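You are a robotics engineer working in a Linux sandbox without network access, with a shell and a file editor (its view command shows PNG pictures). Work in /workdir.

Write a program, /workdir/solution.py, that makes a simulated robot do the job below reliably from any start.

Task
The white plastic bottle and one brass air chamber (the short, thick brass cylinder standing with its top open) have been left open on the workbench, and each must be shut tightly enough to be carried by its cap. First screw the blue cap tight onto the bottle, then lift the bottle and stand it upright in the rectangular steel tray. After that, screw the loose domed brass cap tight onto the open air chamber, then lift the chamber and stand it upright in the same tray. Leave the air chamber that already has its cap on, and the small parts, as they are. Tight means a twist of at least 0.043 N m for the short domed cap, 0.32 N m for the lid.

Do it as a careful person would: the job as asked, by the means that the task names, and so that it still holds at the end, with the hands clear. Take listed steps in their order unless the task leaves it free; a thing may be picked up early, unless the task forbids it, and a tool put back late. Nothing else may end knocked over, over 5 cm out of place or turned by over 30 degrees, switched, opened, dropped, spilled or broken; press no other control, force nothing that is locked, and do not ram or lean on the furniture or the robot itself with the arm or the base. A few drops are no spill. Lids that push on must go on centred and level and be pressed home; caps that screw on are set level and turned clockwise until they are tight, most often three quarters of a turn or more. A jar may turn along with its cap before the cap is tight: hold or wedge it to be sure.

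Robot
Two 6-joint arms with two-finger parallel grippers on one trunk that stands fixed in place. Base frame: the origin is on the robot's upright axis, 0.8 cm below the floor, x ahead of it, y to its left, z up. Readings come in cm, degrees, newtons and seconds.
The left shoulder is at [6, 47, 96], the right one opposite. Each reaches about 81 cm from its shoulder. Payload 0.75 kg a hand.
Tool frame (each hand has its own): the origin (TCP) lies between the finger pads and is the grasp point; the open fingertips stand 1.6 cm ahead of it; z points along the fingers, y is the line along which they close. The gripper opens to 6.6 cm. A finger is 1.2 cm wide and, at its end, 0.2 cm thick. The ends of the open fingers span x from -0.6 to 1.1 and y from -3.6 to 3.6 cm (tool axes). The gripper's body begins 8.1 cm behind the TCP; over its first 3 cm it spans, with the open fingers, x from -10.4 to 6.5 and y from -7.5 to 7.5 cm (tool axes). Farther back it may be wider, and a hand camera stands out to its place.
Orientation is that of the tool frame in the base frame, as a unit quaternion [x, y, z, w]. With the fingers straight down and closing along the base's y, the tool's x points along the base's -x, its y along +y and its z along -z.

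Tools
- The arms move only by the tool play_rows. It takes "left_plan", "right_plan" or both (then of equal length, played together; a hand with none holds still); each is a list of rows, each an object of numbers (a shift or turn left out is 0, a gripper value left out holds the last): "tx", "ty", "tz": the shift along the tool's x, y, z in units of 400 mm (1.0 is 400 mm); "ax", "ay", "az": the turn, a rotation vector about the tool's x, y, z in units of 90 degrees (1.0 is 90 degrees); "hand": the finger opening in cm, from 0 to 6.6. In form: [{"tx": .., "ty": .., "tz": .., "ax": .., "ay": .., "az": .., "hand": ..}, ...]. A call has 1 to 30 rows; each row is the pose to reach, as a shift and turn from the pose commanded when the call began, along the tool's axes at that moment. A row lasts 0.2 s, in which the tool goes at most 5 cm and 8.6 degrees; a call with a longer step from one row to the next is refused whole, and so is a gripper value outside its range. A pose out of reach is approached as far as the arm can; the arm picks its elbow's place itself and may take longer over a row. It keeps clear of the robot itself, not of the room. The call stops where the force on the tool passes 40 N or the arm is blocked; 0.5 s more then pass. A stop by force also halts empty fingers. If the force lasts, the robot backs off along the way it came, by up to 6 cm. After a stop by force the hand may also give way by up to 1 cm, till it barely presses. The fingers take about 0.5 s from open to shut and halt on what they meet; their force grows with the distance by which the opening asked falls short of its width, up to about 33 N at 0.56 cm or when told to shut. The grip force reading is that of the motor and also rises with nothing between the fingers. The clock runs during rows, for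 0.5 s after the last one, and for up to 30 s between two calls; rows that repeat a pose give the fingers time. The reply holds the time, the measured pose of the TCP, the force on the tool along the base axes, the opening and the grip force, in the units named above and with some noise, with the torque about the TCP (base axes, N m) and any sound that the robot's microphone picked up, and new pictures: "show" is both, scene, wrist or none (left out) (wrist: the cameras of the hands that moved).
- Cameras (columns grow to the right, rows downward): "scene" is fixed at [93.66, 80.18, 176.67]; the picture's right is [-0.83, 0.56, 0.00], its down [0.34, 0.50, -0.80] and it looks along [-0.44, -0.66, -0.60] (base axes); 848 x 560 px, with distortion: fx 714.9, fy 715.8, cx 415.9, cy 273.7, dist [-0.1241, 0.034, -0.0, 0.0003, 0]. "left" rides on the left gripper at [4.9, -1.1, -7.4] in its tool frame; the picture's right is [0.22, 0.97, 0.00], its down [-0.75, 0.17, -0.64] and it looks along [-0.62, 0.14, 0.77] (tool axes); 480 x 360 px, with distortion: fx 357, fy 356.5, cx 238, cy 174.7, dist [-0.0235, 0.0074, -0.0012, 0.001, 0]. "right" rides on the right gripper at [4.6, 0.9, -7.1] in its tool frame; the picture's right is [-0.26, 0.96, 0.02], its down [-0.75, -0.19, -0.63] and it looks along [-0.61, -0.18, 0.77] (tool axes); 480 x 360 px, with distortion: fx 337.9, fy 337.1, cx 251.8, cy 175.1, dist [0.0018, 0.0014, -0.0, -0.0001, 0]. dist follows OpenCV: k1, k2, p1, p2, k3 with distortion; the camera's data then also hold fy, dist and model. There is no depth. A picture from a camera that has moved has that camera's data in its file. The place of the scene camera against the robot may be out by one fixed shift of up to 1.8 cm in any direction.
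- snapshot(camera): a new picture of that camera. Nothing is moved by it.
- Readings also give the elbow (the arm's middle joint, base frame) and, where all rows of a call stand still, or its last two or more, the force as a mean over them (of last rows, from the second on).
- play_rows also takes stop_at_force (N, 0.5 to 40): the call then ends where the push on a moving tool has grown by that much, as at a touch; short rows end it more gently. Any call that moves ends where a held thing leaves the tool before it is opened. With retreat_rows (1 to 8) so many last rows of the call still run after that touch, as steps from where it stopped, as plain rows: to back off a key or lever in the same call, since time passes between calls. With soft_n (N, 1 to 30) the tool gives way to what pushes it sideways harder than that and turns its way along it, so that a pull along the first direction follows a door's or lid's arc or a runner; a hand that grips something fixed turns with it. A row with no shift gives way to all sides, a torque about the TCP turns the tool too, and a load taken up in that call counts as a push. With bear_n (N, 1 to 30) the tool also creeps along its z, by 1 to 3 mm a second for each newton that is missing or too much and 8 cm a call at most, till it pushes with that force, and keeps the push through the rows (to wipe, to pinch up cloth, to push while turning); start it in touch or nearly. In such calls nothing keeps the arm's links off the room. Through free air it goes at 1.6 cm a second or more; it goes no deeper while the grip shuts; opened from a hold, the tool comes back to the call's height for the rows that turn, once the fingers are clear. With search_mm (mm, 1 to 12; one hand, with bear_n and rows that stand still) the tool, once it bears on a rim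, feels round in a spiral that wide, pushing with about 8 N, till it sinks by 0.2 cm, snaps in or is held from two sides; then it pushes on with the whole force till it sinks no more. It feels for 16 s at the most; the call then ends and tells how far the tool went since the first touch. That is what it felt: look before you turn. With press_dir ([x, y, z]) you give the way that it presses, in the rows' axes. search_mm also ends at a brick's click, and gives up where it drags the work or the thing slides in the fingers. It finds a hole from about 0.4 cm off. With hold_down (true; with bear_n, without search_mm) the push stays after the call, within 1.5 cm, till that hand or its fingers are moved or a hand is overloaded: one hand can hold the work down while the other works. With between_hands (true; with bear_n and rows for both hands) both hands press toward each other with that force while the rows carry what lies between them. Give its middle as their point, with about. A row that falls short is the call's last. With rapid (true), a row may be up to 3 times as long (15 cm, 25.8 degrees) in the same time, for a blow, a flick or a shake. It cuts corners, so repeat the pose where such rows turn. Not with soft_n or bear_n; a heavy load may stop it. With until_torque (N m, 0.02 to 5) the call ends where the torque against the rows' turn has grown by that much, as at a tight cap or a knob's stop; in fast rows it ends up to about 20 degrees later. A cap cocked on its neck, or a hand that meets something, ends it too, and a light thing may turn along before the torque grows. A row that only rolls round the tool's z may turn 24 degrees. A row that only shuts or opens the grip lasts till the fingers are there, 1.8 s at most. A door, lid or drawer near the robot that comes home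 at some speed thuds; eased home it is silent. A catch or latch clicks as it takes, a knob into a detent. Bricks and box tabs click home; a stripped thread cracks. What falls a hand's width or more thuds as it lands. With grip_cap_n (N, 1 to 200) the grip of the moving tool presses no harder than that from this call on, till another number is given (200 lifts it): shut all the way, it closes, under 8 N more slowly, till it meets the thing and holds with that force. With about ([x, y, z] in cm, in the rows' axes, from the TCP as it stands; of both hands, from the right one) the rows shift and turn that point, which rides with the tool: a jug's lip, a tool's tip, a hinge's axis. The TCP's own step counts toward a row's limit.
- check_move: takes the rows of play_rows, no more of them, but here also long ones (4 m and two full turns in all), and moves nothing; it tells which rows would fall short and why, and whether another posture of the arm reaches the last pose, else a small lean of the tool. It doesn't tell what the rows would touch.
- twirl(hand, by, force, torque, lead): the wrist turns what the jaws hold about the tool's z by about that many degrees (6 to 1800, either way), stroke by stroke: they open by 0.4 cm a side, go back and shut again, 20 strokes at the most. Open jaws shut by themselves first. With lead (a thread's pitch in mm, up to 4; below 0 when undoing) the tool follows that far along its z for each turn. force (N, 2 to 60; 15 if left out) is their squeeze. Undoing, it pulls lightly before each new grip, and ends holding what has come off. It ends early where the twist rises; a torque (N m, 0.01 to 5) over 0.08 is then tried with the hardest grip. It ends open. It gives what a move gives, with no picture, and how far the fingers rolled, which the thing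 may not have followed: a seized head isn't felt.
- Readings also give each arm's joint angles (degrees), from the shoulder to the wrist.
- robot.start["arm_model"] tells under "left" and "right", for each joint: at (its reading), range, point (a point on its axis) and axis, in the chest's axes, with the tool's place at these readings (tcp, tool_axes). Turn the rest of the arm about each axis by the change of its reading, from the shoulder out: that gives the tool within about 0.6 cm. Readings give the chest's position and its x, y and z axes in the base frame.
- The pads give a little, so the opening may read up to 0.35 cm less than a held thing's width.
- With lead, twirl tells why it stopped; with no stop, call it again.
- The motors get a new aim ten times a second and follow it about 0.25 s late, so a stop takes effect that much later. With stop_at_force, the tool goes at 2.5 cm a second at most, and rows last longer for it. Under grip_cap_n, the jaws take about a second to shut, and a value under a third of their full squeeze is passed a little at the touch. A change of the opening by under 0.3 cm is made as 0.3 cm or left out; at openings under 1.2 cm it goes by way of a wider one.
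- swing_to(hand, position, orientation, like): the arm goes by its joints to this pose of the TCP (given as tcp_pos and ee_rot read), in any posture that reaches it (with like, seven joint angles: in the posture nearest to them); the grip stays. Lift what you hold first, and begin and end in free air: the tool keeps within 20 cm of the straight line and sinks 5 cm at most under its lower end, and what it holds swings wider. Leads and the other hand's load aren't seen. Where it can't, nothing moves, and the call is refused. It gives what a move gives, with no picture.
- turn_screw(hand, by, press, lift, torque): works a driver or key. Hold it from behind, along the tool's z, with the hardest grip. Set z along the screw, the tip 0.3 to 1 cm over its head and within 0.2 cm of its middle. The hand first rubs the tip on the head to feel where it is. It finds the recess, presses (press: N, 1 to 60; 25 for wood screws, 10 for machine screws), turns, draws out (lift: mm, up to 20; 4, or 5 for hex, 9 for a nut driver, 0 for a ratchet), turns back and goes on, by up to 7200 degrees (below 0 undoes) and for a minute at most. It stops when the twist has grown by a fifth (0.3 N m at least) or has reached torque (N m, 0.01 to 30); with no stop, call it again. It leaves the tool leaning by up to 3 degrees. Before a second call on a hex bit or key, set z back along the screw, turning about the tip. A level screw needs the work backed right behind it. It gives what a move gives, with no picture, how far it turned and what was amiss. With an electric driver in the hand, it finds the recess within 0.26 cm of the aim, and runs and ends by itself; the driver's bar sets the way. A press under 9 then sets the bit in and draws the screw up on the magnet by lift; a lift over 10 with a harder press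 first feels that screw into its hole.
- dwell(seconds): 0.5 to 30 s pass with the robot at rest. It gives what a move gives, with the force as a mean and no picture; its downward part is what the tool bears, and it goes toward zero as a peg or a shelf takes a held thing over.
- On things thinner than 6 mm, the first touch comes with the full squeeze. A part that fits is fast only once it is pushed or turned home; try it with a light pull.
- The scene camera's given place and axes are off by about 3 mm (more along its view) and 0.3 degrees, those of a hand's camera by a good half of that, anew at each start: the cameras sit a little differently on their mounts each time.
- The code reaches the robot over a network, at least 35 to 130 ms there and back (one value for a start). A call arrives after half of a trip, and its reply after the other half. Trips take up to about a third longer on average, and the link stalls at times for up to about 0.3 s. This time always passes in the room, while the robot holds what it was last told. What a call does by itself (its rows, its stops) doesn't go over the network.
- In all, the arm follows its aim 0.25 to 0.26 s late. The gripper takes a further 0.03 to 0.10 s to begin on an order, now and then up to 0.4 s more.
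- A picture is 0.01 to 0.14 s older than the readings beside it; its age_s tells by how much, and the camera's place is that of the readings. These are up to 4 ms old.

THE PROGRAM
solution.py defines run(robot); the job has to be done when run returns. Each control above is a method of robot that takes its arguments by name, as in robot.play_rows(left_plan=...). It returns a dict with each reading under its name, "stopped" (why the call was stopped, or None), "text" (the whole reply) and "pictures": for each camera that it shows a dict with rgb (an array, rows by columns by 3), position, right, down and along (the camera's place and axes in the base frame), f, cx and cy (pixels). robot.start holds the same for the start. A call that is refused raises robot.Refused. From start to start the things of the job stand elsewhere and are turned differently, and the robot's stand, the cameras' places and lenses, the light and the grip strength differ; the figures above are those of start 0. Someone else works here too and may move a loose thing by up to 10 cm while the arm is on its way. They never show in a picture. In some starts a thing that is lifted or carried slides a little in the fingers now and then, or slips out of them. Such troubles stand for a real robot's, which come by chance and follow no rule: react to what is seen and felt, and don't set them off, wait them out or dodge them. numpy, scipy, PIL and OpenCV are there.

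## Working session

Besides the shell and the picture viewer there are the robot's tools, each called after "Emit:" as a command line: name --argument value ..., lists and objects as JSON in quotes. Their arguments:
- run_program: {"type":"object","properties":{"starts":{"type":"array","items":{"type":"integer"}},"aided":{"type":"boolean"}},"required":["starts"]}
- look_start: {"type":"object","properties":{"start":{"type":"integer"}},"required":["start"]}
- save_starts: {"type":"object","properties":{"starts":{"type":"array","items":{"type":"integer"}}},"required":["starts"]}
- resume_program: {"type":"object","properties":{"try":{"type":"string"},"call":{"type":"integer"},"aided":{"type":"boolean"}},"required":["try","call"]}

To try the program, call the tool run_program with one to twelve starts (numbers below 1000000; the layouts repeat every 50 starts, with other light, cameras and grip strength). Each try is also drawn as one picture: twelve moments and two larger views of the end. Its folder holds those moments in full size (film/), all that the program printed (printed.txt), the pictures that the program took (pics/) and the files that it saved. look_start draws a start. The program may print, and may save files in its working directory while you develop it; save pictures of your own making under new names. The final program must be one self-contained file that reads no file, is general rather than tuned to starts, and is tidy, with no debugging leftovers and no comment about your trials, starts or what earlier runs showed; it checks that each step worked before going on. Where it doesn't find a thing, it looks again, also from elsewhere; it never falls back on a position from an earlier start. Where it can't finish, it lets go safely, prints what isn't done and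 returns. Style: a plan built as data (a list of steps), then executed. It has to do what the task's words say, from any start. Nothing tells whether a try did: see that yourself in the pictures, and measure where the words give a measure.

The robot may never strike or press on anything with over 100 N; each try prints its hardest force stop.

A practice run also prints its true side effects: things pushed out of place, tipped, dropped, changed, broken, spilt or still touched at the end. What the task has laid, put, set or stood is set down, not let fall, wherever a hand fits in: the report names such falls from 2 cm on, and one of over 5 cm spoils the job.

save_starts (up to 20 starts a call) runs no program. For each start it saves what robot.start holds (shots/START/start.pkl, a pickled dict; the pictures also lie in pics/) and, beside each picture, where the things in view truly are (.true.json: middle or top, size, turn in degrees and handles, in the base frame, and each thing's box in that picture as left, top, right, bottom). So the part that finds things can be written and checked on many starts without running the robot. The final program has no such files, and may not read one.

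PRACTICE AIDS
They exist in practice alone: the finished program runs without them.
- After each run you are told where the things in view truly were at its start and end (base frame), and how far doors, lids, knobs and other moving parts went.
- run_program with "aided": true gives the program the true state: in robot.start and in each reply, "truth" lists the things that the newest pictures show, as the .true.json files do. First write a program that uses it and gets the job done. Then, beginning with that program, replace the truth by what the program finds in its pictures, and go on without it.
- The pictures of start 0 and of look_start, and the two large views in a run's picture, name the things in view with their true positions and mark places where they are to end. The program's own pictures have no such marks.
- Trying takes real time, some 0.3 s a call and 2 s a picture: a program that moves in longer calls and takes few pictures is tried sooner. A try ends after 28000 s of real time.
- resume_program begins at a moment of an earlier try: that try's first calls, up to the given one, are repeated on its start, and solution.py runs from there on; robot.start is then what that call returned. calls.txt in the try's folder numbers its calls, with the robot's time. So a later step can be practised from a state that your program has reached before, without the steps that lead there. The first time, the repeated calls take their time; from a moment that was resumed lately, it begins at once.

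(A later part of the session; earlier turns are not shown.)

View /workdir/runs/054_start657874/film.png

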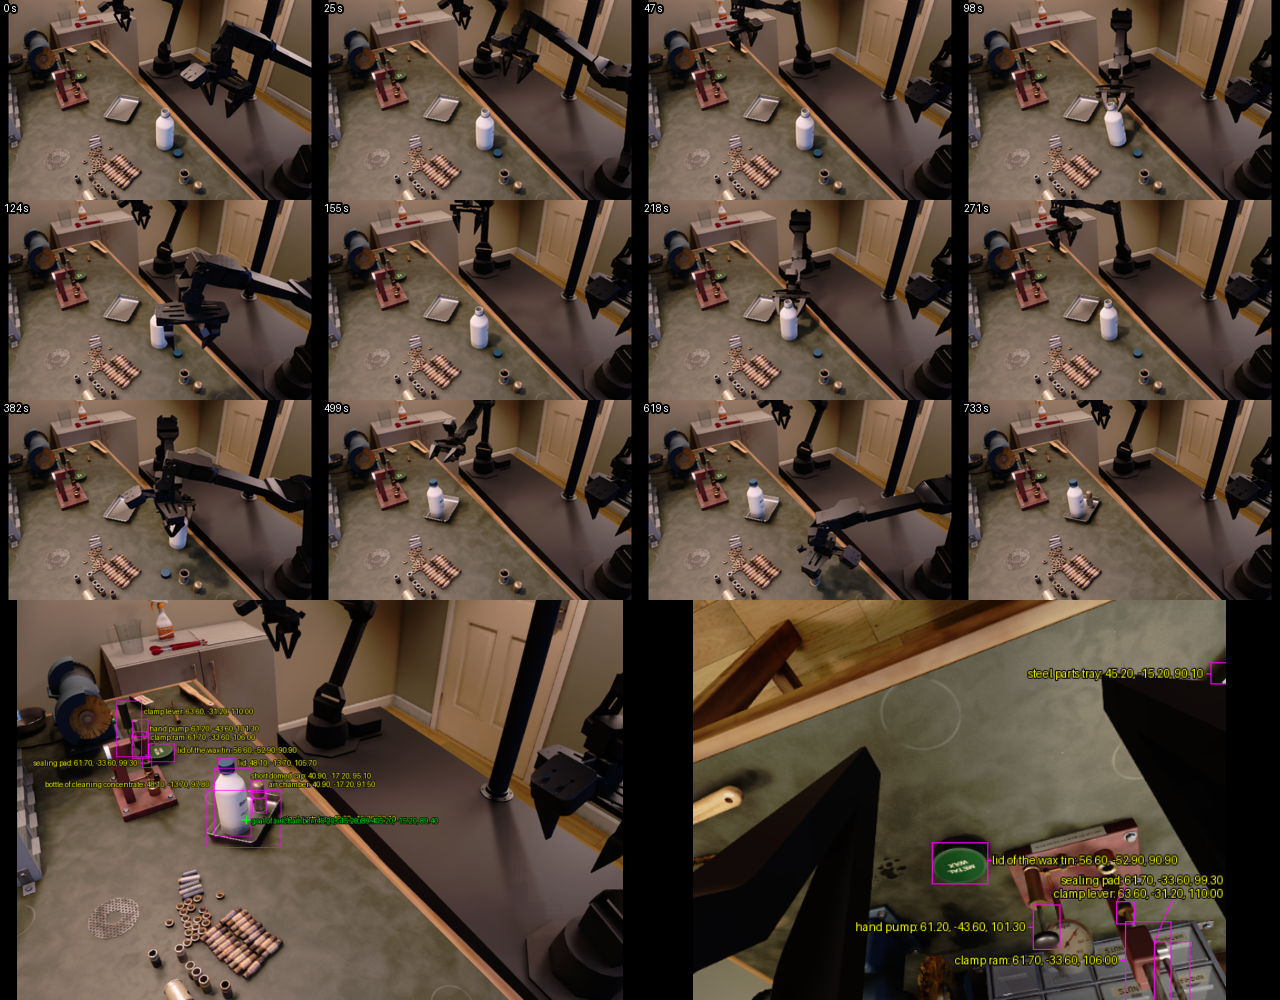

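View /workdir/runs/054_start1049/film.png

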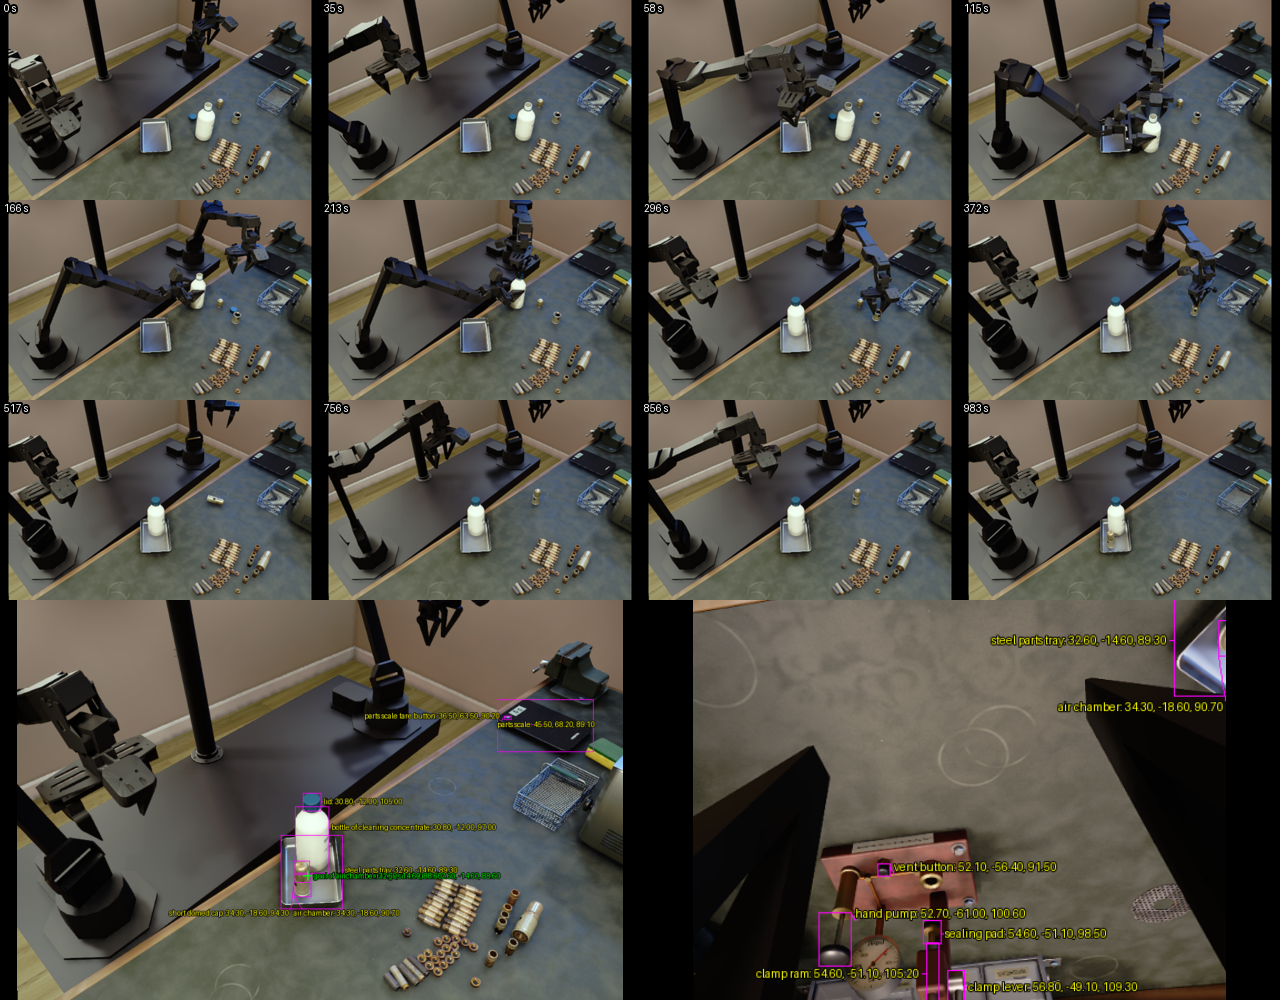

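Emit:
run_program --starts '[191770,685312,352037,465300,5028,587206]'

```text
start 191770: the program ran to its end; ended at 648 s after 386 calls; force stops 0; side effects: none; picture: runs/055_start191770/film.png
truly, at the start (base frame, cm): bottle of cleaning concentrate middle [29.5, -7.1, 96.5], turned -109.0 degrees; parts tray top [37.6, -25.2, 88.5], turned -57.0 degrees; air chamber middle [49.9, 14.2, 90.2], turned 0.0 degrees; lid middle [38.6, 11.0, 88.9], turned -93.0 degrees; short domed cap middle [42.4, 25.8, 90.0], turned -93.0 degrees; steel parts tray middle [37.6, -25.2, 89.2], turned -57.0 degrees; knurled ring nut middle [56.0, -5.9, 88.5], turned -140.0 degrees; threaded pipe nipple middle [55.3, 9.8, 88.7], turned -80.0 degrees; threaded pipe nipple middle [55.8, 8.6, 88.7], turned -80.0 degrees; threaded pipe nipple middle [56.3, 7.4, 88.7], turned -80.0 degrees; threaded pipe nipple middle [56.6, 6.0, 88.7], turned -84.0 degrees; threaded pipe nipple middle [56.5, 4.7, 88.7], turned -84.0 degrees; threaded pipe nipple middle [57.3, 0.9, 88.7], turned -82.0 degrees; threaded pipe nipple middle [58.0, -0.3, 88.7], turned -83.0 degrees; threaded pipe nipple middle [57.2, 2.2, 88.7], turned -83.0 degrees; threaded pipe nipple middle [57.1, 3.5, 88.7], turned -83.0 degrees
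truly, at the end (base frame, cm): bottle of cleaning concentrate middle [36.5, -21.8, 96.9], turned -135.0 degrees; air chamber middle [39.0, -29.8, 90.6], turned -140.0 degrees; lid middle [36.5, -21.8, 104.8], turned 119.0 degrees; short domed cap middle [39.0, -29.8, 94.2], turned -81.0 degrees; steel parts tray middle [37.6, -25.2, 89.2], turned -57.0 degrees; clamp ram middle [57.7, -43.1, 105.1], slid to 0.0 (shut 0.0, open 3.2); clamp lever middle [59.8, -41.0, 109.1], turned to 0.0 degrees (shut 0.0, open 90.0); hand pump middle [56.2, -53.1, 100.4], slid to -0.0 (shut 0.0, open 4.0); sealing pad middle [57.7, -43.1, 98.4], slid to -0.0 (shut 0.0, open 1.3); vent button middle [55.4, -48.5, 91.3], slid to -0.0 (shut 0.0, open 0.4); lid of the wax tin middle [50.7, -61.8, 90.0], turned -93.0 degrees; tin of wax middle [50.7, -61.8, 89.2], turned -93.0 degrees
truly, parts that move: clamp ram slides from 0 (shut) to 32 (open) mm: 0 at the start, 0 to 0 on the way, 0 at the end; clamp lever turns from 0 (shut) to 90 (open) degrees: 0 at the start, 0 to 0 on the way, 0 at the end; hand pump slides from 0 (shut) to 40 (open) mm: -0 at the start, -0 to -0 on the way, -0 at the end; sealing pad slides from 0 (shut) to 13 (open) mm: -0 at the start, -0 to -0 on the way, -0 at the end; vent button slides from 0 (shut) to 4 (open) mm: -0 at the start, -0 to -0 on the way, -0 at the end; cleaner timer turns from 0 (shut) to 270 (open) degrees: 0 at the start, 0 to 0 on the way, 0 at the end
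the blue cap is tight at 0.62 N m
the air chamber is not seen where it should be
the domed cap is tight at 0.28 N m

start 685312: the program ran to its end; ended at 490 s after 303 calls; force stops 0; side effects: none; picture: runs/055_start685312/film.png
truly, at the start (base frame, cm): bottle of cleaning concentrate middle [30.7, 3.5, 96.1], turned 14.0 degrees; parts tray top [34.9, -11.1, 88.1], turned 5.0 degrees; air chamber middle [41.7, 20.0, 89.8], turned 131.0 degrees; short domed cap middle [36.1, 26.6, 89.7], turned -91.0 degrees; clamp ram middle [54.0, -41.8, 104.7], slid to 0.0 (shut 0.0, open 3.2); clamp lever middle [56.0, -39.5, 108.8], turned to 0.0 degrees (shut 0.0, open 90.0); hand pump middle [52.8, -51.7, 100.1], slid to -0.0 (shut 0.0, open 4.0); lid middle [32.9, 11.6, 88.5], turned -91.0 degrees; sealing pad middle [54.0, -41.8, 98.0], slid to -0.0 (shut 0.0, open 1.3); vent button middle [51.9, -47.2, 91.0], slid to -0.0 (shut 0.0, open 0.4); lid of the wax tin middle [47.7, -60.6, 89.7], turned -91.0 degrees; gauge needle middle [59.6, -49.6, 98.0], turned to -0.0 degrees (shut 0.0, open 275.0); tin of wax middle [47.7, -60.6, 88.8], turned -91.0 degrees; threaded pipe nipple middle [49.7, 11.1, 88.4], turned -78.0 degrees; threaded pipe nipple middle [50.1, 9.9, 88.4], turned -78.0 degrees; threaded pipe nipple middle [50.7, 8.7, 88.4], turned -78.0 degrees
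truly, at the end (base frame, cm): bottle of cleaning concentrate middle [38.4, -10.7, 96.5], turned 0.0 degrees; parts tray top [34.9, -11.1, 88.1], turned 5.0 degrees; air chamber middle [30.8, -13.1, 90.2], turned -47.0 degrees; clamp ram middle [54.0, -41.8, 104.7], slid to 0.0 (shut 0.0, open 3.2); clamp lever middle [56.0, -39.5, 108.8], turned to 0.0 degrees (shut 0.0, open 90.0); hand pump middle [52.8, -51.7, 100.1], slid to -0.0 (shut 0.0, open 4.0); sealing pad middle [54.0, -41.8, 98.0], slid to -0.0 (shut 0.0, open 1.3); lid middle [38.4, -10.7, 104.5], turned 73.0 degrees; short domed cap middle [30.8, -13.1, 93.8], turned -121.0 degrees; vent button middle [51.9, -47.2, 91.0], slid to -0.0 (shut 0.0, open 0.4); parts scale tare button middle [27.3, 71.2, 89.7], slid to -0.0 (shut 0.0, open 0.2); lid of the wax tin middle [47.7, -60.6, 89.7], turned -91.0 degrees; wire basket middle [52.7, 49.3, 92.4], turned -91.0 degrees; tin of wax middle [47.7, -60.6, 88.8], turned -91.0 degrees; gauge needle middle [59.6, -49.6, 98.0], turned to -0.0 degrees (shut 0.0, open 275.0); steel parts tray middle [34.9, -11.1, 88.8], turned 5.0 degrees
truly, parts that move: clamp ram slides from 0 (shut) to 32 (open) mm: 0 at the start, 0 to 0 on the way, 0 at the end; clamp lever turns from 0 (shut) to 90 (open) degrees: 0 at the start, 0 to 0 on the way, 0 at the end; hand pump slides from 0 (shut) to 40 (open) mm: -0 at the start, -0 to -0 on the way, -0 at the end; sealing pad slides from 0 (shut) to 13 (open) mm: -0 at the start, -0 to -0 on the way, -0 at the end; vent button slides from 0 (shut) to 4 (open) mm: -0 at the start, -0 to -0 on the way, -0 at the end; gauge needle turns from 0 (shut) to 275 (open) degrees: -0 at the start, -0 to -0 on the way, -0 at the end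; parts scale tare button slides from 0 (shut) to 2 (open) mm: -0 at the start, -0 to -0 on the way, -0 at the end; brass wire wheel turns from 0 (shut) to 360 (open) degrees: 0 at the start, 0 to 0 on the way, 0 at the end
the blue cap is tight at 0.57 N m
the domed cap is tight at 0.18 N m

start 352037: the program ran to its end; ended at 499 s after 298 calls; force stops 0; side effects: none; picture: runs/055_start352037/film.png
truly, at the start (base frame, cm): bottle of cleaning concentrate middle [36.9, 2.0, 95.7], turned 45.0 degrees; parts tray top [49.9, -16.0, 87.7], turned 110.0 degrees; air chamber middle [44.9, 22.2, 89.4], turned 120.0 degrees; lid middle [37.6, 15.7, 88.1], turned -85.0 degrees; short domed cap middle [39.2, 31.0, 89.3], turned -85.0 degrees; threaded pipe nipple middle [54.3, 17.0, 87.9], turned -71.0 degrees; threaded pipe nipple middle [55.0, 15.9, 87.9], turned -72.0 degrees; threaded pipe nipple middle [55.6, 14.8, 87.9], turned -72.0 degrees; threaded pipe nipple middle [56.1, 13.4, 87.9], turned -75.0 degrees; threaded pipe nipple middle [56.3, 12.1, 87.9], turned -76.0 degrees; hand pump middle [64.2, -45.1, 99.6], slid to -0.0 (shut 0.0, open 4.0); clamp ram middle [64.3, -35.1, 104.3], slid to 0.0 (shut 0.0, open 3.2); threaded pipe nipple middle [57.0, 11.0, 87.9], turned -74.0 degrees; threaded pipe nipple middle [58.3, 19.1, 87.9], turned -67.0 degrees; threaded pipe nipple middle [57.3, 9.7, 87.9], turned -75.0 degrees; threaded pipe nipple middle [59.3, 17.8, 87.9], turned -75.0 degrees
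truly, at the end (base frame, cm): bottle of cleaning concentrate middle [49.8, -12.6, 96.1], turned 23.0 degrees; air chamber middle [49.6, -21.0, 89.8], turned -98.0 degrees; short domed cap middle [49.6, -21.0, 93.4], turned -165.0 degrees; parts scale tare button middle [25.7, 74.4, 89.2], slid to -0.0 (shut 0.0, open 0.2); lid middle [49.8, -12.6, 104.0], turned 115.0 degrees; wire basket middle [53.3, 55.3, 91.9], turned -85.0 degrees; clamp ram middle [64.3, -35.1, 104.3], slid to 0.0 (shut 0.0, open 3.2)
truly, parts that move: hand pump slides from 0 (shut) to 40 (open) mm: -0 at the start, -0 to -0 on the way, -0 at the end; clamp ram slides from 0 (shut) to 32 (open) mm: 0 at the start, 0 to 0 on the way, 0 at the end; clamp lever turns from 0 (shut) to 90 (open) degrees: 0 at the start, 0 to 0 on the way, 0 at the end; sealing pad slides from 0 (shut) to 13 (open) mm: -0 at the start, -0 to -0 on the way, -0 at the end; parts scale tare button slides from 0 (shut) to 2 (open) mm: -0 at the start, -0 to -0 on the way, -0 at the end; vent button slides from 0 (shut) to 4 (open) mm: -0 at the start, -0 to -0 on the way, -0 at the end; gauge needle turns from 0 (shut) to 275 (open) degrees: -0 at the start, -0 to -0 on the way, -0 at the end; cleaner timer turns from 0 (shut) to 270 (open) degrees: 0 at the start, 0 to 0 on the way, 0 at the end
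the blue cap is tight at 0.57 N m
the domed cap is tight at 0.31 N m

start 465300: the program ran to its end; ended at 522 s after 324 calls; force stops 0; side effects: none; picture: runs/055_start465300/film.png
truly, at the start (base frame, cm): bottle of cleaning concentrate middle [50.4, 3.6, 96.5], turned 74.0 degrees; parts tray top [46.7, -12.9, 88.5], turned -160.0 degrees; air chamber middle [50.9, 18.6, 90.2], turned 3.0 degrees; lid middle [41.7, 14.4, 88.9], turned -90.0 degrees; short domed cap middle [44.7, 29.4, 90.1], turned -90.0 degrees; steel parts tray middle [46.7, -12.9, 89.2], turned -160.0 degrees; threaded pipe nipple middle [58.5, 14.2, 88.7], turned -76.0 degrees; threaded pipe nipple middle [59.0, 13.0, 88.7], turned -77.0 degrees; threaded pipe nipple middle [59.6, 11.9, 88.7], turned -77.0 degrees; threaded pipe nipple middle [59.9, 10.5, 88.7], turned -81.0 degrees; threaded pipe nipple middle [60.0, 9.2, 88.7], turned -81.0 degrees; knurled ring nut middle [60.7, -2.6, 88.5], turned -125.0 degrees; threaded pipe nipple middle [60.6, 8.0, 88.7], turned -79.0 degrees; threaded pipe nipple middle [62.6, 15.9, 88.7], turned -72.0 degrees; threaded pipe nipple middle [60.7, 6.7, 88.7], turned -80.0 degrees; threaded pipe nipple middle [63.5, 14.6, 88.7], turned -80.0 degrees
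truly, at the end (base frame, cm): bottle of cleaning concentrate middle [49.5, -10.9, 96.9], turned 65.0 degrees; parts tray top [46.7, -12.9, 88.5], turned -160.0 degrees; air chamber middle [43.0, -16.2, 90.6], turned 143.0 degrees; short domed cap middle [43.0, -16.2, 94.2], turned -168.0 degrees; lid middle [49.5, -10.9, 104.8], turned 128.0 degrees; parts scale tare button middle [34.9, 73.9, 90.0], slid to -0.0 (shut 0.0, open 0.2); clamp ram middle [63.8, -38.5, 105.1], slid to 0.0 (shut 0.0, open 3.2); hand pump middle [62.8, -48.5, 100.4], slid to -0.0 (shut 0.0, open 4.0)
truly, parts that move: parts scale tare button slides from 0 (shut) to 2 (open) mm: -0 at the start, -0 to -0 on the way, -0 at the end; cleaner timer turns from 0 (shut) to 270 (open) degrees: 0 at the start, 0 to 0 on the way, 0 at the end; clamp ram slides from 0 (shut) to 32 (open) mm: 0 at the start, 0 to 0 on the way, 0 at the end; clamp lever turns from 0 (shut) to 90 (open) degrees: 0 at the start, 0 to 0 on the way, 0 at the end; hand pump slides from 0 (shut) to 40 (open) mm: -0 at the start, -0 to -0 on the way, -0 at the end; sealing pad slides from 0 (shut) to 13 (open) mm: -0 at the start, -0 to -0 on the way, -0 at the end; vent button slides from 0 (shut) to 4 (open) mm: -0 at the start, -0 to -0 on the way, -0 at the end; gauge needle turns from 0 (shut) to 275 (open) degrees: -0 at the start, -0 to -0 on the way, -0 at the end
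the blue cap is tight at 0.52 N m
the domed cap is tight at 0.19 N m

start 5028: the program ran to its end; ended at 581 s after 351 calls; force stops 0; side effects: none; picture: runs/055_start5028/film.png
truly, at the start (base frame, cm): bottle of cleaning concentrate middle [42.2, 1.0, 96.8], turned -127.0 degrees; parts tray top [36.8, -32.0, 88.8], turned -87.0 degrees; air chamber middle [50.9, 11.2, 90.5], turned 153.0 degrees; lid middle [42.3, 9.6, 89.2], turned -96.0 degrees; short domed cap middle [46.9, 24.2, 90.3], turned -96.0 degrees; steel parts tray middle [36.8, -32.0, 89.5], turned -87.0 degrees; knurled ring nut middle [57.8, -9.5, 88.8], turned -138.0 degrees; threaded pipe nipple middle [59.0, 7.6, 89.0], turned -83.0 degrees; threaded pipe nipple middle [59.3, 6.3, 89.0], turned -83.0 degrees; threaded pipe nipple middle [59.8, 5.1, 89.0], turned -83.0 degrees; threaded pipe nipple middle [60.0, 3.7, 89.0], turned -87.0 degrees; threaded pipe nipple middle [59.9, 2.4, 89.0], turned -87.0 degrees; knurled ring nut middle [61.2, -6.8, 88.8], turned -128.0 degrees; threaded pipe nipple middle [60.4, 1.2, 89.0], turned -86.0 degrees; threaded pipe nipple middle [60.5, -1.4, 89.0], turned -86.0 degrees; threaded pipe nipple middle [61.1, -2.7, 89.0], turned -86.0 degrees
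truly, at the end (base frame, cm): bottle of cleaning concentrate middle [37.0, -28.9, 97.2], turned -155.0 degrees; parts tray top [36.8, -32.0, 88.8], turned -87.0 degrees; air chamber middle [35.4, -36.6, 90.9], turned -12.0 degrees; lid middle [37.0, -28.9, 105.1], turned 114.0 degrees; short domed cap middle [35.4, -36.6, 94.5], turned -91.0 degrees; steel parts tray middle [36.8, -32.0, 89.5], turned -87.0 degrees; clamp ram middle [58.5, -45.4, 105.4], slid to 0.0 (shut 0.0, open 3.2); clamp lever middle [60.7, -43.4, 109.4], turned to 0.0 degrees (shut 0.0, open 90.0); hand pump middle [56.4, -55.3, 100.7], slid to -0.0 (shut 0.0, open 4.0); sealing pad middle [58.5, -45.4, 98.7], slid to -0.0 (shut 0.0, open 1.3); vent button middle [55.9, -50.7, 91.6], slid to -0.0 (shut 0.0, open 0.4); parts scale tare button middle [42.1, 69.5, 90.3], slid to -0.0 (shut 0.0, open 0.2); lid of the wax tin middle [50.5, -63.7, 90.3], turned -96.0 degrees; tin of wax middle [50.5, -63.7, 89.5], turned -96.0 degrees
truly, parts that move: parts scale tare button slides from 0 (shut) to 2 (open) mm: -0 at the start, -0 to -0 on the way, -0 at the end; clamp ram slides from 0 (shut) to 32 (open) mm: 0 at the start, 0 to 0 on the way, 0 at the end; clamp lever turns from 0 (shut) to 90 (open) degrees: 0 at the start, 0 to 0 on the way, 0 at the end; vent button slides from 0 (shut) to 4 (open) mm: -0 at the start, -0 to -0 on the way, -0 at the end; cleaner timer turns from 0 (shut) to 270 (open) degrees: 0 at the start, 0 to 0 on the way, 0 at the end; hand pump slides from 0 (shut) to 40 (open) mm: -0 at the start, -0 to -0 on the way, -0 at the end; sealing pad slides from 0 (shut) to 13 (open) mm: -0 at the start, -0 to -0 on the way, -0 at the end; gauge needle turns from 0 (shut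) to 275 (open) degrees: -0 at the start, -0 to -0 on the way, -0 at the end
the blue cap is tight at 0.52 N m
the domed cap is tight at 0.25 N m

start 587206: the program ran to its end; ended at 539 s after 314 calls; force stops 0; side effects: none; picture: runs/055_start587206/film.png
truly, at the start (base frame, cm): bottle of cleaning concentrate middle [37.6, -14.6, 96.9], turned -167.0 degrees; parts tray top [49.8, -18.3, 88.9], turned 82.0 degrees; air chamber middle [50.5, 15.6, 90.6], turned 101.0 degrees; parts scale tare button middle [40.4, 65.5, 90.4], slid to -0.0 (shut 0.0, open 0.2); steel parts tray middle [49.8, -18.3, 89.6], turned 82.0 degrees; lid middle [42.5, 5.7, 89.3], turned -94.0 degrees; short domed cap middle [46.6, 20.4, 90.5], turned -94.0 degrees; parts scale middle [49.4, 70.3, 89.4], turned -94.0 degrees; wire basket middle [64.5, 42.1, 93.1], turned -94.0 degrees; knurled ring nut middle [60.6, -10.6, 88.9], turned -76.0 degrees
truly, at the end (base frame, cm): bottle of cleaning concentrate middle [50.7, -14.9, 97.3], turned 178.0 degrees; air chamber middle [47.7, -22.6, 91.0], turned -135.0 degrees; short domed cap middle [47.7, -22.6, 94.6], turned -108.0 degrees; clamp ram middle [60.4, -48.8, 105.5], slid to 0.0 (shut 0.0, open 3.2); lid middle [50.7, -14.9, 105.3], turned -21.0 degrees; clamp lever middle [62.5, -46.7, 109.5], turned to 0.0 degrees (shut 0.0, open 90.0); sealing pad middle [60.4, -48.8, 98.8], slid to -0.0 (shut 0.0, open 1.3); hand pump middle [58.6, -58.7, 100.8], slid to -0.0 (shut 0.0, open 4.0)
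truly, parts that move: parts scale tare button slides from 0 (shut) to 2 (open) mm: -0 at the start, -0 to -0 on the way, -0 at the end; clamp ram slides from 0 (shut) to 32 (open) mm: 0 at the start, 0 to 0 on the way, 0 at the end; clamp lever turns from 0 (shut) to 90 (open) degrees: 0 at the start, 0 to 0 on the way, 0 at the end; sealing pad slides from 0 (shut) to 13 (open) mm: -0 at the start, -0 to -0 on the way, -0 at the end; hand pump slides from 0 (shut) to 40 (open) mm: -0 at the start, -0 to -0 on the way, -0 at the end; cleaner timer turns from 0 (shut) to 270 (open) degrees: 0 at the start, 0 to 0 on the way, 0 at the end; vent button slides from 0 (shut) to 4 (open) mm: -0 at the start, -0 to -0 on the way, -0 at the end
the blue cap is tight at 0.55 N m
the domed cap is tight at 0.24 N m
```

Emit:
run_program --starts '[788822,631004,148036,507846,255347]'

```text
start 788822: the program ran to its end; ended at 538 s after 329 calls; force stops 0; side effects: none; picture: runs/056_start788822/film.png
truly, at the start (base frame, cm): bottle of cleaning concentrate middle [38.1, 1.6, 96.7], turned 52.0 degrees; parts tray top [48.2, -21.2, 88.7], turned -19.0 degrees; air chamber middle [50.9, 18.3, 90.4], turned -47.0 degrees; lid middle [38.7, 15.8, 89.1], turned -88.0 degrees; short domed cap middle [41.1, 30.9, 90.3], turned -88.0 degrees; steel parts tray middle [48.2, -21.2, 89.4], turned -19.0 degrees; threaded pipe nipple middle [55.5, 16.2, 89.0], turned -74.0 degrees; threaded pipe nipple middle [56.0, 15.0, 89.0], turned -75.0 degrees; threaded pipe nipple middle [56.7, 13.8, 89.0], turned -75.0 degrees; threaded pipe nipple middle [57.1, 12.5, 89.0], turned -78.0 degrees; threaded pipe nipple middle [57.2, 11.2, 89.0], turned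 -79.0 degrees; threaded pipe nipple middle [57.8, 10.0, 89.0], turned -77.0 degrees; threaded pipe nipple middle [58.0, 8.7, 89.0], turned -78.0 degrees; threaded pipe nipple middle [58.3, 7.4, 89.0], turned -77.0 degrees; knurled ring nut middle [58.7, 0.5, 88.7], turned -54.0 degrees; threaded pipe nipple middle [59.1, 6.3, 89.0], turned -78.0 degrees
truly, at the end (base frame, cm): bottle of cleaning concentrate middle [51.5, -22.5, 97.1], turned 24.0 degrees; parts tray top [48.2, -21.2, 88.7], turned -19.0 degrees; air chamber middle [44.9, -18.1, 90.8], turned 95.0 degrees; lid middle [51.5, -22.5, 105.1], turned 55.0 degrees; short domed cap middle [44.9, -18.1, 94.4], turned -165.0 degrees; parts scale tare button middle [29.9, 75.0, 90.2], slid to -0.0 (shut 0.0, open 0.2); clamp ram middle [62.7, -36.4, 105.3], slid to 0.0 (shut 0.0, open 3.2); steel parts tray middle [48.2, -21.2, 89.4], turned -19.0 degrees; hand pump middle [62.1, -46.4, 100.7], slid to -0.0 (shut 0.0, open 4.0); clamp lever middle [64.6, -34.0, 109.4], turned to 0.0 degrees (shut 0.0, open 90.0)
truly, parts that move: parts scale tare button slides from 0 (shut) to 2 (open) mm: -0 at the start, -0 to -0 on the way, -0 at the end; clamp ram slides from 0 (shut) to 32 (open) mm: 0 at the start, 0 to 0 on the way, 0 at the end; hand pump slides from 0 (shut) to 40 (open) mm: -0 at the start, -0 to -0 on the way, -0 at the end; clamp lever turns from 0 (shut) to 90 (open) degrees: 0 at the start, 0 to 0 on the way, 0 at the end; cleaner timer turns from 0 (shut) to 270 (open) degrees: 0 at the start, 0 to 0 on the way, 0 at the end; vent button slides from 0 (shut) to 4 (open) mm: -0 at the start, -0 to -0 on the way, -0 at the end; sealing pad slides from 0 (shut) to 13 (open) mm: -0 at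 the start, -0 to -0 on the way, -0 at the end; gauge needle turns from 0 (shut) to 275 (open) degrees: -0 at the start, -0 to -0 on the way, -0 at the end
the blue cap is tight at 0.52 N m
the domed cap is tight at 0.20 N m

start 631004: the program ran to its end; ended at 885 s after 532 calls; force stops 0; side effects: none; picture: runs/056_start631004/film.png
truly, at the start (base frame, cm): bottle of cleaning concentrate middle [44.5, -0.4, 95.7], turned -125.0 degrees; parts tray top [38.4, -19.9, 87.7], turned 38.0 degrees; air chamber middle [42.0, 14.9, 89.4], turned 69.0 degrees; short domed cap middle [38.4, 22.2, 89.3], turned -85.0 degrees; steel parts tray middle [38.4, -19.9, 88.4], turned 38.0 degrees; lid middle [36.8, 7.0, 88.1], turned -85.0 degrees; threaded pipe nipple middle [53.5, 8.3, 87.9], turned -71.0 degrees; threaded pipe nipple middle [54.1, 7.1, 87.9], turned -72.0 degrees; threaded pipe nipple middle [54.8, 6.0, 87.9], turned -72.0 degrees; threaded pipe nipple middle [55.2, 4.7, 87.9], turned -75.0 degrees; threaded pipe nipple middle [57.5, 10.3, 87.9], turned -67.0 degrees; threaded pipe nipple middle [55.4, 3.4, 87.9], turned -76.0 degrees; threaded pipe nipple middle [56.7, -0.3, 87.9], turned -74.0 degrees; threaded pipe nipple middle [56.4, 1.0, 87.9], turned -75.0 degrees; threaded pipe nipple middle [56.1, 2.2, 87.9], turned -74.0 degrees; threaded pipe nipple middle [57.6, -1.4, 87.9], turned -75.0 degrees
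truly, at the end (base frame, cm): bottle of cleaning concentrate middle [40.9, -17.8, 96.1], turned -154.0 degrees; parts tray top [38.4, -19.9, 87.7], turned 38.0 degrees; air chamber middle [35.7, -24.3, 89.8], turned -127.0 degrees; short domed cap middle [35.7, -24.3, 93.4], turned -16.0 degrees; lid middle [40.9, -17.8, 104.0], turned 43.0 degrees; parts scale tare button middle [24.8, 65.6, 89.2], slid to -0.0 (shut 0.0, open 0.2); steel parts tray middle [38.4, -19.9, 88.4], turned 38.0 degrees; wire basket middle [52.4, 46.6, 91.9], turned -85.0 degrees; parts scale middle [32.8, 71.9, 88.2], turned -85.0 degrees; clamp ram middle [63.5, -43.8, 104.3], slid to 0.0 (shut 0.0, open 3.2); clamp lever middle [65.3, -41.4, 108.3], turned to 0.0 degrees (shut 0.0, open 90.0)
truly, parts that move: parts scale tare button slides from 0 (shut) to 2 (open) mm: -0 at the start, -0 to -0 on the way, -0 at the end; cleaner timer turns from 0 (shut) to 270 (open) degrees: 0 at the start, 0 to 0 on the way, 0 at the end; clamp ram slides from 0 (shut) to 32 (open) mm: 0 at the start, 0 to 0 on the way, 0 at the end; clamp lever turns from 0 (shut) to 90 (open) degrees: 0 at the start, 0 to 0 on the way, 0 at the end; hand pump slides from 0 (shut) to 40 (open) mm: -0 at the start, -0 to -0 on the way, -0 at the end; sealing pad slides from 0 (shut) to 13 (open) mm: -0 at the start, -0 to -0 on the way, -0 at the end; vent button slides from 0 (shut) to 4 (open) mm: -0 at the start, -0 to -0 on the way, -0 at the end
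the bottle slipped out of the right hand
the blue cap is tight at 0.53 N m
the left arm was stopped: stopped in row 4 (left hand): the held thing left the tool; the commanded pose is now the measured one
the domed cap is tight at 0.17 N m

start 148036: the program ran to its end; ended at 508 s after 312 calls; force stops 0; side effects: none; picture: runs/056_start148036/film.png
truly, at the start (base frame, cm): bottle of cleaning concentrate middle [29.5, -9.4, 95.7], turned 154.0 degrees; parts tray top [33.3, -24.5, 87.7], turned -6.0 degrees; air chamber middle [44.7, 20.7, 89.4], turned 49.0 degrees; lid middle [36.3, 14.0, 88.1], turned -93.0 degrees; steel parts tray middle [33.3, -24.5, 88.4], turned -6.0 degrees; short domed cap middle [40.1, 28.8, 89.3], turned -93.0 degrees; threaded pipe nipple middle [53.1, 12.9, 88.0], turned -80.0 degrees; threaded pipe nipple middle [53.5, 11.7, 88.0], turned -80.0 degrees; threaded pipe nipple middle [54.1, 10.5, 88.0], turned -80.0 degrees; threaded pipe nipple middle [54.3, 9.1, 88.0], turned -84.0 degrees; threaded pipe nipple middle [54.3, 7.7, 88.0], turned -84.0 degrees; knurled ring nut middle [54.6, -5.0, 87.7], turned -139.0 degrees; threaded pipe nipple middle [54.8, 6.5, 88.0], turned -82.0 degrees; threaded pipe nipple middle [54.9, 5.2, 88.0], turned -83.0 degrees; threaded pipe nipple middle [55.1, 3.9, 88.0], turned -82.0 degrees; threaded pipe nipple middle [55.8, 2.8, 88.0], turned -83.0 degrees
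truly, at the end (base frame, cm): bottle of cleaning concentrate middle [36.9, -24.1, 96.1], turned 130.0 degrees; parts tray top [33.3, -24.5, 87.7], turned -6.0 degrees; air chamber middle [28.9, -26.1, 89.8], turned 167.0 degrees; lid middle [36.9, -24.1, 104.1], turned 127.0 degrees; short domed cap middle [28.9, -26.1, 93.4], turned 169.0 degrees; steel parts tray middle [33.3, -24.5, 88.4], turned -6.0 degrees; clamp ram middle [55.6, -40.1, 104.3], slid to 0.0 (shut 0.0, open 3.2); hand pump middle [54.1, -50.0, 99.7], slid to -0.0 (shut 0.0, open 4.0); clamp lever middle [57.7, -38.0, 108.4], turned to 0.0 degrees (shut 0.0, open 90.0); sealing pad middle [55.6, -40.1, 97.6], slid to -0.0 (shut 0.0, open 1.3); vent button middle [53.3, -45.5, 90.6], slid to -0.0 (shut 0.0, open 0.4); lid of the wax tin middle [48.6, -58.8, 89.3], turned -93.0 degrees; tin of wax middle [48.6, -58.8, 88.4], turned -93.0 degrees; parts scale tare button middle [32.8, 73.7, 89.3], slid to -0.0 (shut 0.0, open 0.2); gauge needle middle [61.0, -48.1, 97.6], turned to -0.0 degrees (shut 0.0, open 275.0); wire basket middle [57.5, 50.9, 92.0], turned -93.0 degrees
truly, parts that move: clamp lever turns from 0 (shut) to 90 (open) degrees: 0 at the start, 0 to 0 on the way, 0 at the end; vent button slides from 0 (shut) to 4 (open) mm: -0 at the start, -0 to -0 on the way, -0 at the end; parts scale tare button slides from 0 (shut) to 2 (open) mm: -0 at the start, -0 to -0 on the way, -0 at the end; cleaner timer turns from 0 (shut) to 270 (open) degrees: 0 at the start, 0 to 0 on the way, 0 at the end; clamp ram slides from 0 (shut) to 32 (open) mm: 0 at the start, 0 to 0 on the way, 0 at the end; sealing pad slides from 0 (shut) to 13 (open) mm: -0 at the start, -0 to -0 on the way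, -0 at the end; hand pump slides from 0 (shut) to 40 (open) mm: -0 at the start, -0 to -0 on the way, -0 at the end; gauge needle turns from 0 (shut) to 275 (open) degrees: -0 at the start, -0 to -0 on the way, -0 at the end
the blue cap is tight at 0.60 N m
the domed cap is tight at 0.21 N m

start 507846: the program ran to its end; ended at 942 s after 577 calls; force stops 0; side effects: none; picture: runs/056_start507846/film.png
truly, at the start (base frame, cm): bottle of cleaning concentrate middle [41.6, -2.3, 97.4], turned -137.0 degrees; parts tray top [48.2, -29.7, 89.4], turned -87.0 degrees; air chamber middle [52.5, 19.7, 91.1], turned -178.0 degrees; lid middle [46.3, 11.4, 89.8], turned -84.0 degrees; short domed cap middle [47.7, 26.6, 90.9], turned -84.0 degrees; steel parts tray middle [48.2, -29.7, 90.1], turned -87.0 degrees
truly, at the end (base frame, cm): bottle of cleaning concentrate middle [48.7, -26.2, 97.8], turned -170.0 degrees; parts tray top [48.3, -29.7, 89.4], turned -87.0 degrees; air chamber middle [47.1, -34.1, 91.5], turned 91.0 degrees; lid middle [48.7, -26.2, 105.7], turned 33.0 degrees; short domed cap middle [47.1, -34.1, 95.1], turned 34.0 degrees; steel parts tray middle [48.3, -29.7, 90.1], turned -87.0 degrees
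truly, parts that move: cleaner timer turns from 0 (shut) to 270 (open) degrees: 0 at the start, 0 to 0 on the way, 0 at the end; vent button slides from 0 (shut) to 4 (open) mm: -0 at the start, -0 to -0 on the way, -0 at the end; clamp lever turns from 0 (shut) to 90 (open) degrees: 0 at the start, 0 to 0 on the way, 0 at the end; clamp ram slides from 0 (shut) to 32 (open) mm: 0 at the start, 0 to 0 on the way, 0 at the end; sealing pad slides from 0 (shut) to 13 (open) mm: -0 at the start, -0 to -0 on the way, -0 at the end; hand pump slides from 0 (shut) to 40 (open) mm: -0 at the start, -0 to -0 on the way, -0 at the end
the blue cap is tight at 0.55 N m
the domed cap slid in the fingers
the domed cap is tight at 0.22 N m
the left arm was stopped: stopped in row 8 (left hand): the held thing left the tool; the commanded pose is now the measured one

start 255347: the program ran to its end; ended at 816 s after 501 calls; force stops 0; side effects: none; picture: runs/056_start255347/film.png
truly, at the start (base frame, cm): bottle of cleaning concentrate middle [41.9, -5.0, 96.5], turned 135.0 degrees; parts tray top [42.4, -32.1, 88.5], turned -22.0 degrees; air chamber middle [56.7, 18.8, 90.2], turned -116.0 degrees; lid middle [43.6, 6.8, 88.9], turned -97.0 degrees; steel parts tray middle [42.4, -32.1, 89.2], turned -22.0 degrees; short domed cap middle [48.4, 21.4, 90.1], turned -97.0 degrees; knurled ring nut middle [60.2, -11.8, 88.5], turned -85.0 degrees; clamp lever middle [61.4, -46.4, 109.2], turned to 0.0 degrees (shut 0.0, open 90.0); short burner tube middle [63.8, -19.8, 88.8], turned 75.0 degrees; threaded pipe nipple middle [61.7, -4.5, 88.8], turned -86.0 degrees; threaded pipe nipple middle [62.3, -5.7, 88.8], turned -87.0 degrees; burner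 tube middle [64.3, -18.4, 88.8], turned 68.0 degrees; clamp ram middle [59.1, -48.4, 105.1], slid to 0.0 (shut 0.0, open 3.2); threaded pipe nipple middle [61.6, -3.2, 88.8], turned -87.0 degrees; knurled ring nut middle [63.5, -9.2, 88.5], turned -95.0 degrees; threaded pipe nipple middle [60.3, 4.6, 88.8], turned -83.0 degrees
truly, at the end (base frame, cm): bottle of cleaning concentrate middle [45.9, -33.0, 96.9], turned 97.0 degrees; parts tray top [42.4, -32.1, 88.5], turned -22.0 degrees; air chamber middle [37.9, -32.0, 90.6], turned -9.0 degrees; lid middle [45.9, -33.0, 104.9], turned -156.0 degrees; short domed cap middle [37.9, -32.0, 94.2], turned 131.0 degrees; steel parts tray middle [42.4, -32.1, 89.2], turned -22.0 degrees; clamp ram middle [59.1, -48.4, 105.1], slid to 0.0 (shut 0.0, open 3.2); clamp lever middle [61.4, -46.4, 109.2], turned to 0.0 degrees (shut 0.0, open 90.0); hand pump middle [56.9, -58.2, 100.5], slid to -0.0 (shut 0.0, open 4.0); sealing pad middle [59.1, -48.4, 98.4], slid to -0.0 (shut 0.0, open 1.3); parts scale tare button middle [44.2, 66.7, 90.1], slid to -0.0 (shut 0.0, open 0.2); vent button middle [56.5, -53.6, 91.4], slid to -0.0 (shut 0.0, open 0.4)
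truly, parts that move: clamp lever turns from 0 (shut) to 90 (open) degrees: 0 at the start, 0 to 0 on the way, 0 at the end; clamp ram slides from 0 (shut) to 32 (open) mm: 0 at the start, 0 to 0 on the way, 0 at the end; parts scale tare button slides from 0 (shut) to 2 (open) mm: -0 at the start, -0 to -0 on the way, -0 at the end; hand pump slides from 0 (shut) to 40 (open) mm: -0 at the start, -0 to -0 on the way, -0 at the end; sealing pad slides from 0 (shut) to 13 (open) mm: -0 at the start, -0 to -0 on the way, -0 at the end; vent button slides from 0 (shut) to 4 (open) mm: -0 at the start, -0 to -0 on the way, -0 at the end; cleaner timer turns from 0 (shut) to 270 (open) degrees: 0 at the start, 0 to 0 on the way, 0 at the end; gauge needle turns from 0 (shut) to 275 (open) degrees: -0 at the start, -0 to -0 on the way, -0 at the end
the blue cap is tilted in the fingers
the blue cap is tight at 0.58 N m
the domed cap is tight at 0.26 N m
```

```bash
cd /workdir && cat src/*.py | cmp - solution.py && echo "same as src" ; cmp final_v2.py solution.py && echo "same as final_v2"; python3 -m py_compile solution.py && echo compiles; wc -l solution.py; grep -n -i -E "truth|open\(|np\.load|pickle|imread|imwrite|\.save\(" solution.py | head; ls -d runs/* 2>/dev/null | tail -5; ls -l --time-style=full-iso solution.py
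```

```text
same as src
same as final_v2
compiles
1695 solution.py
runs/056_start148036
runs/056_start255347
runs/056_start507846
runs/056_start631004
runs/056_start788822
-rw-r--r-- 1 agent agent 85126 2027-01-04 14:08:41.312030391 +0000 solution.py
```

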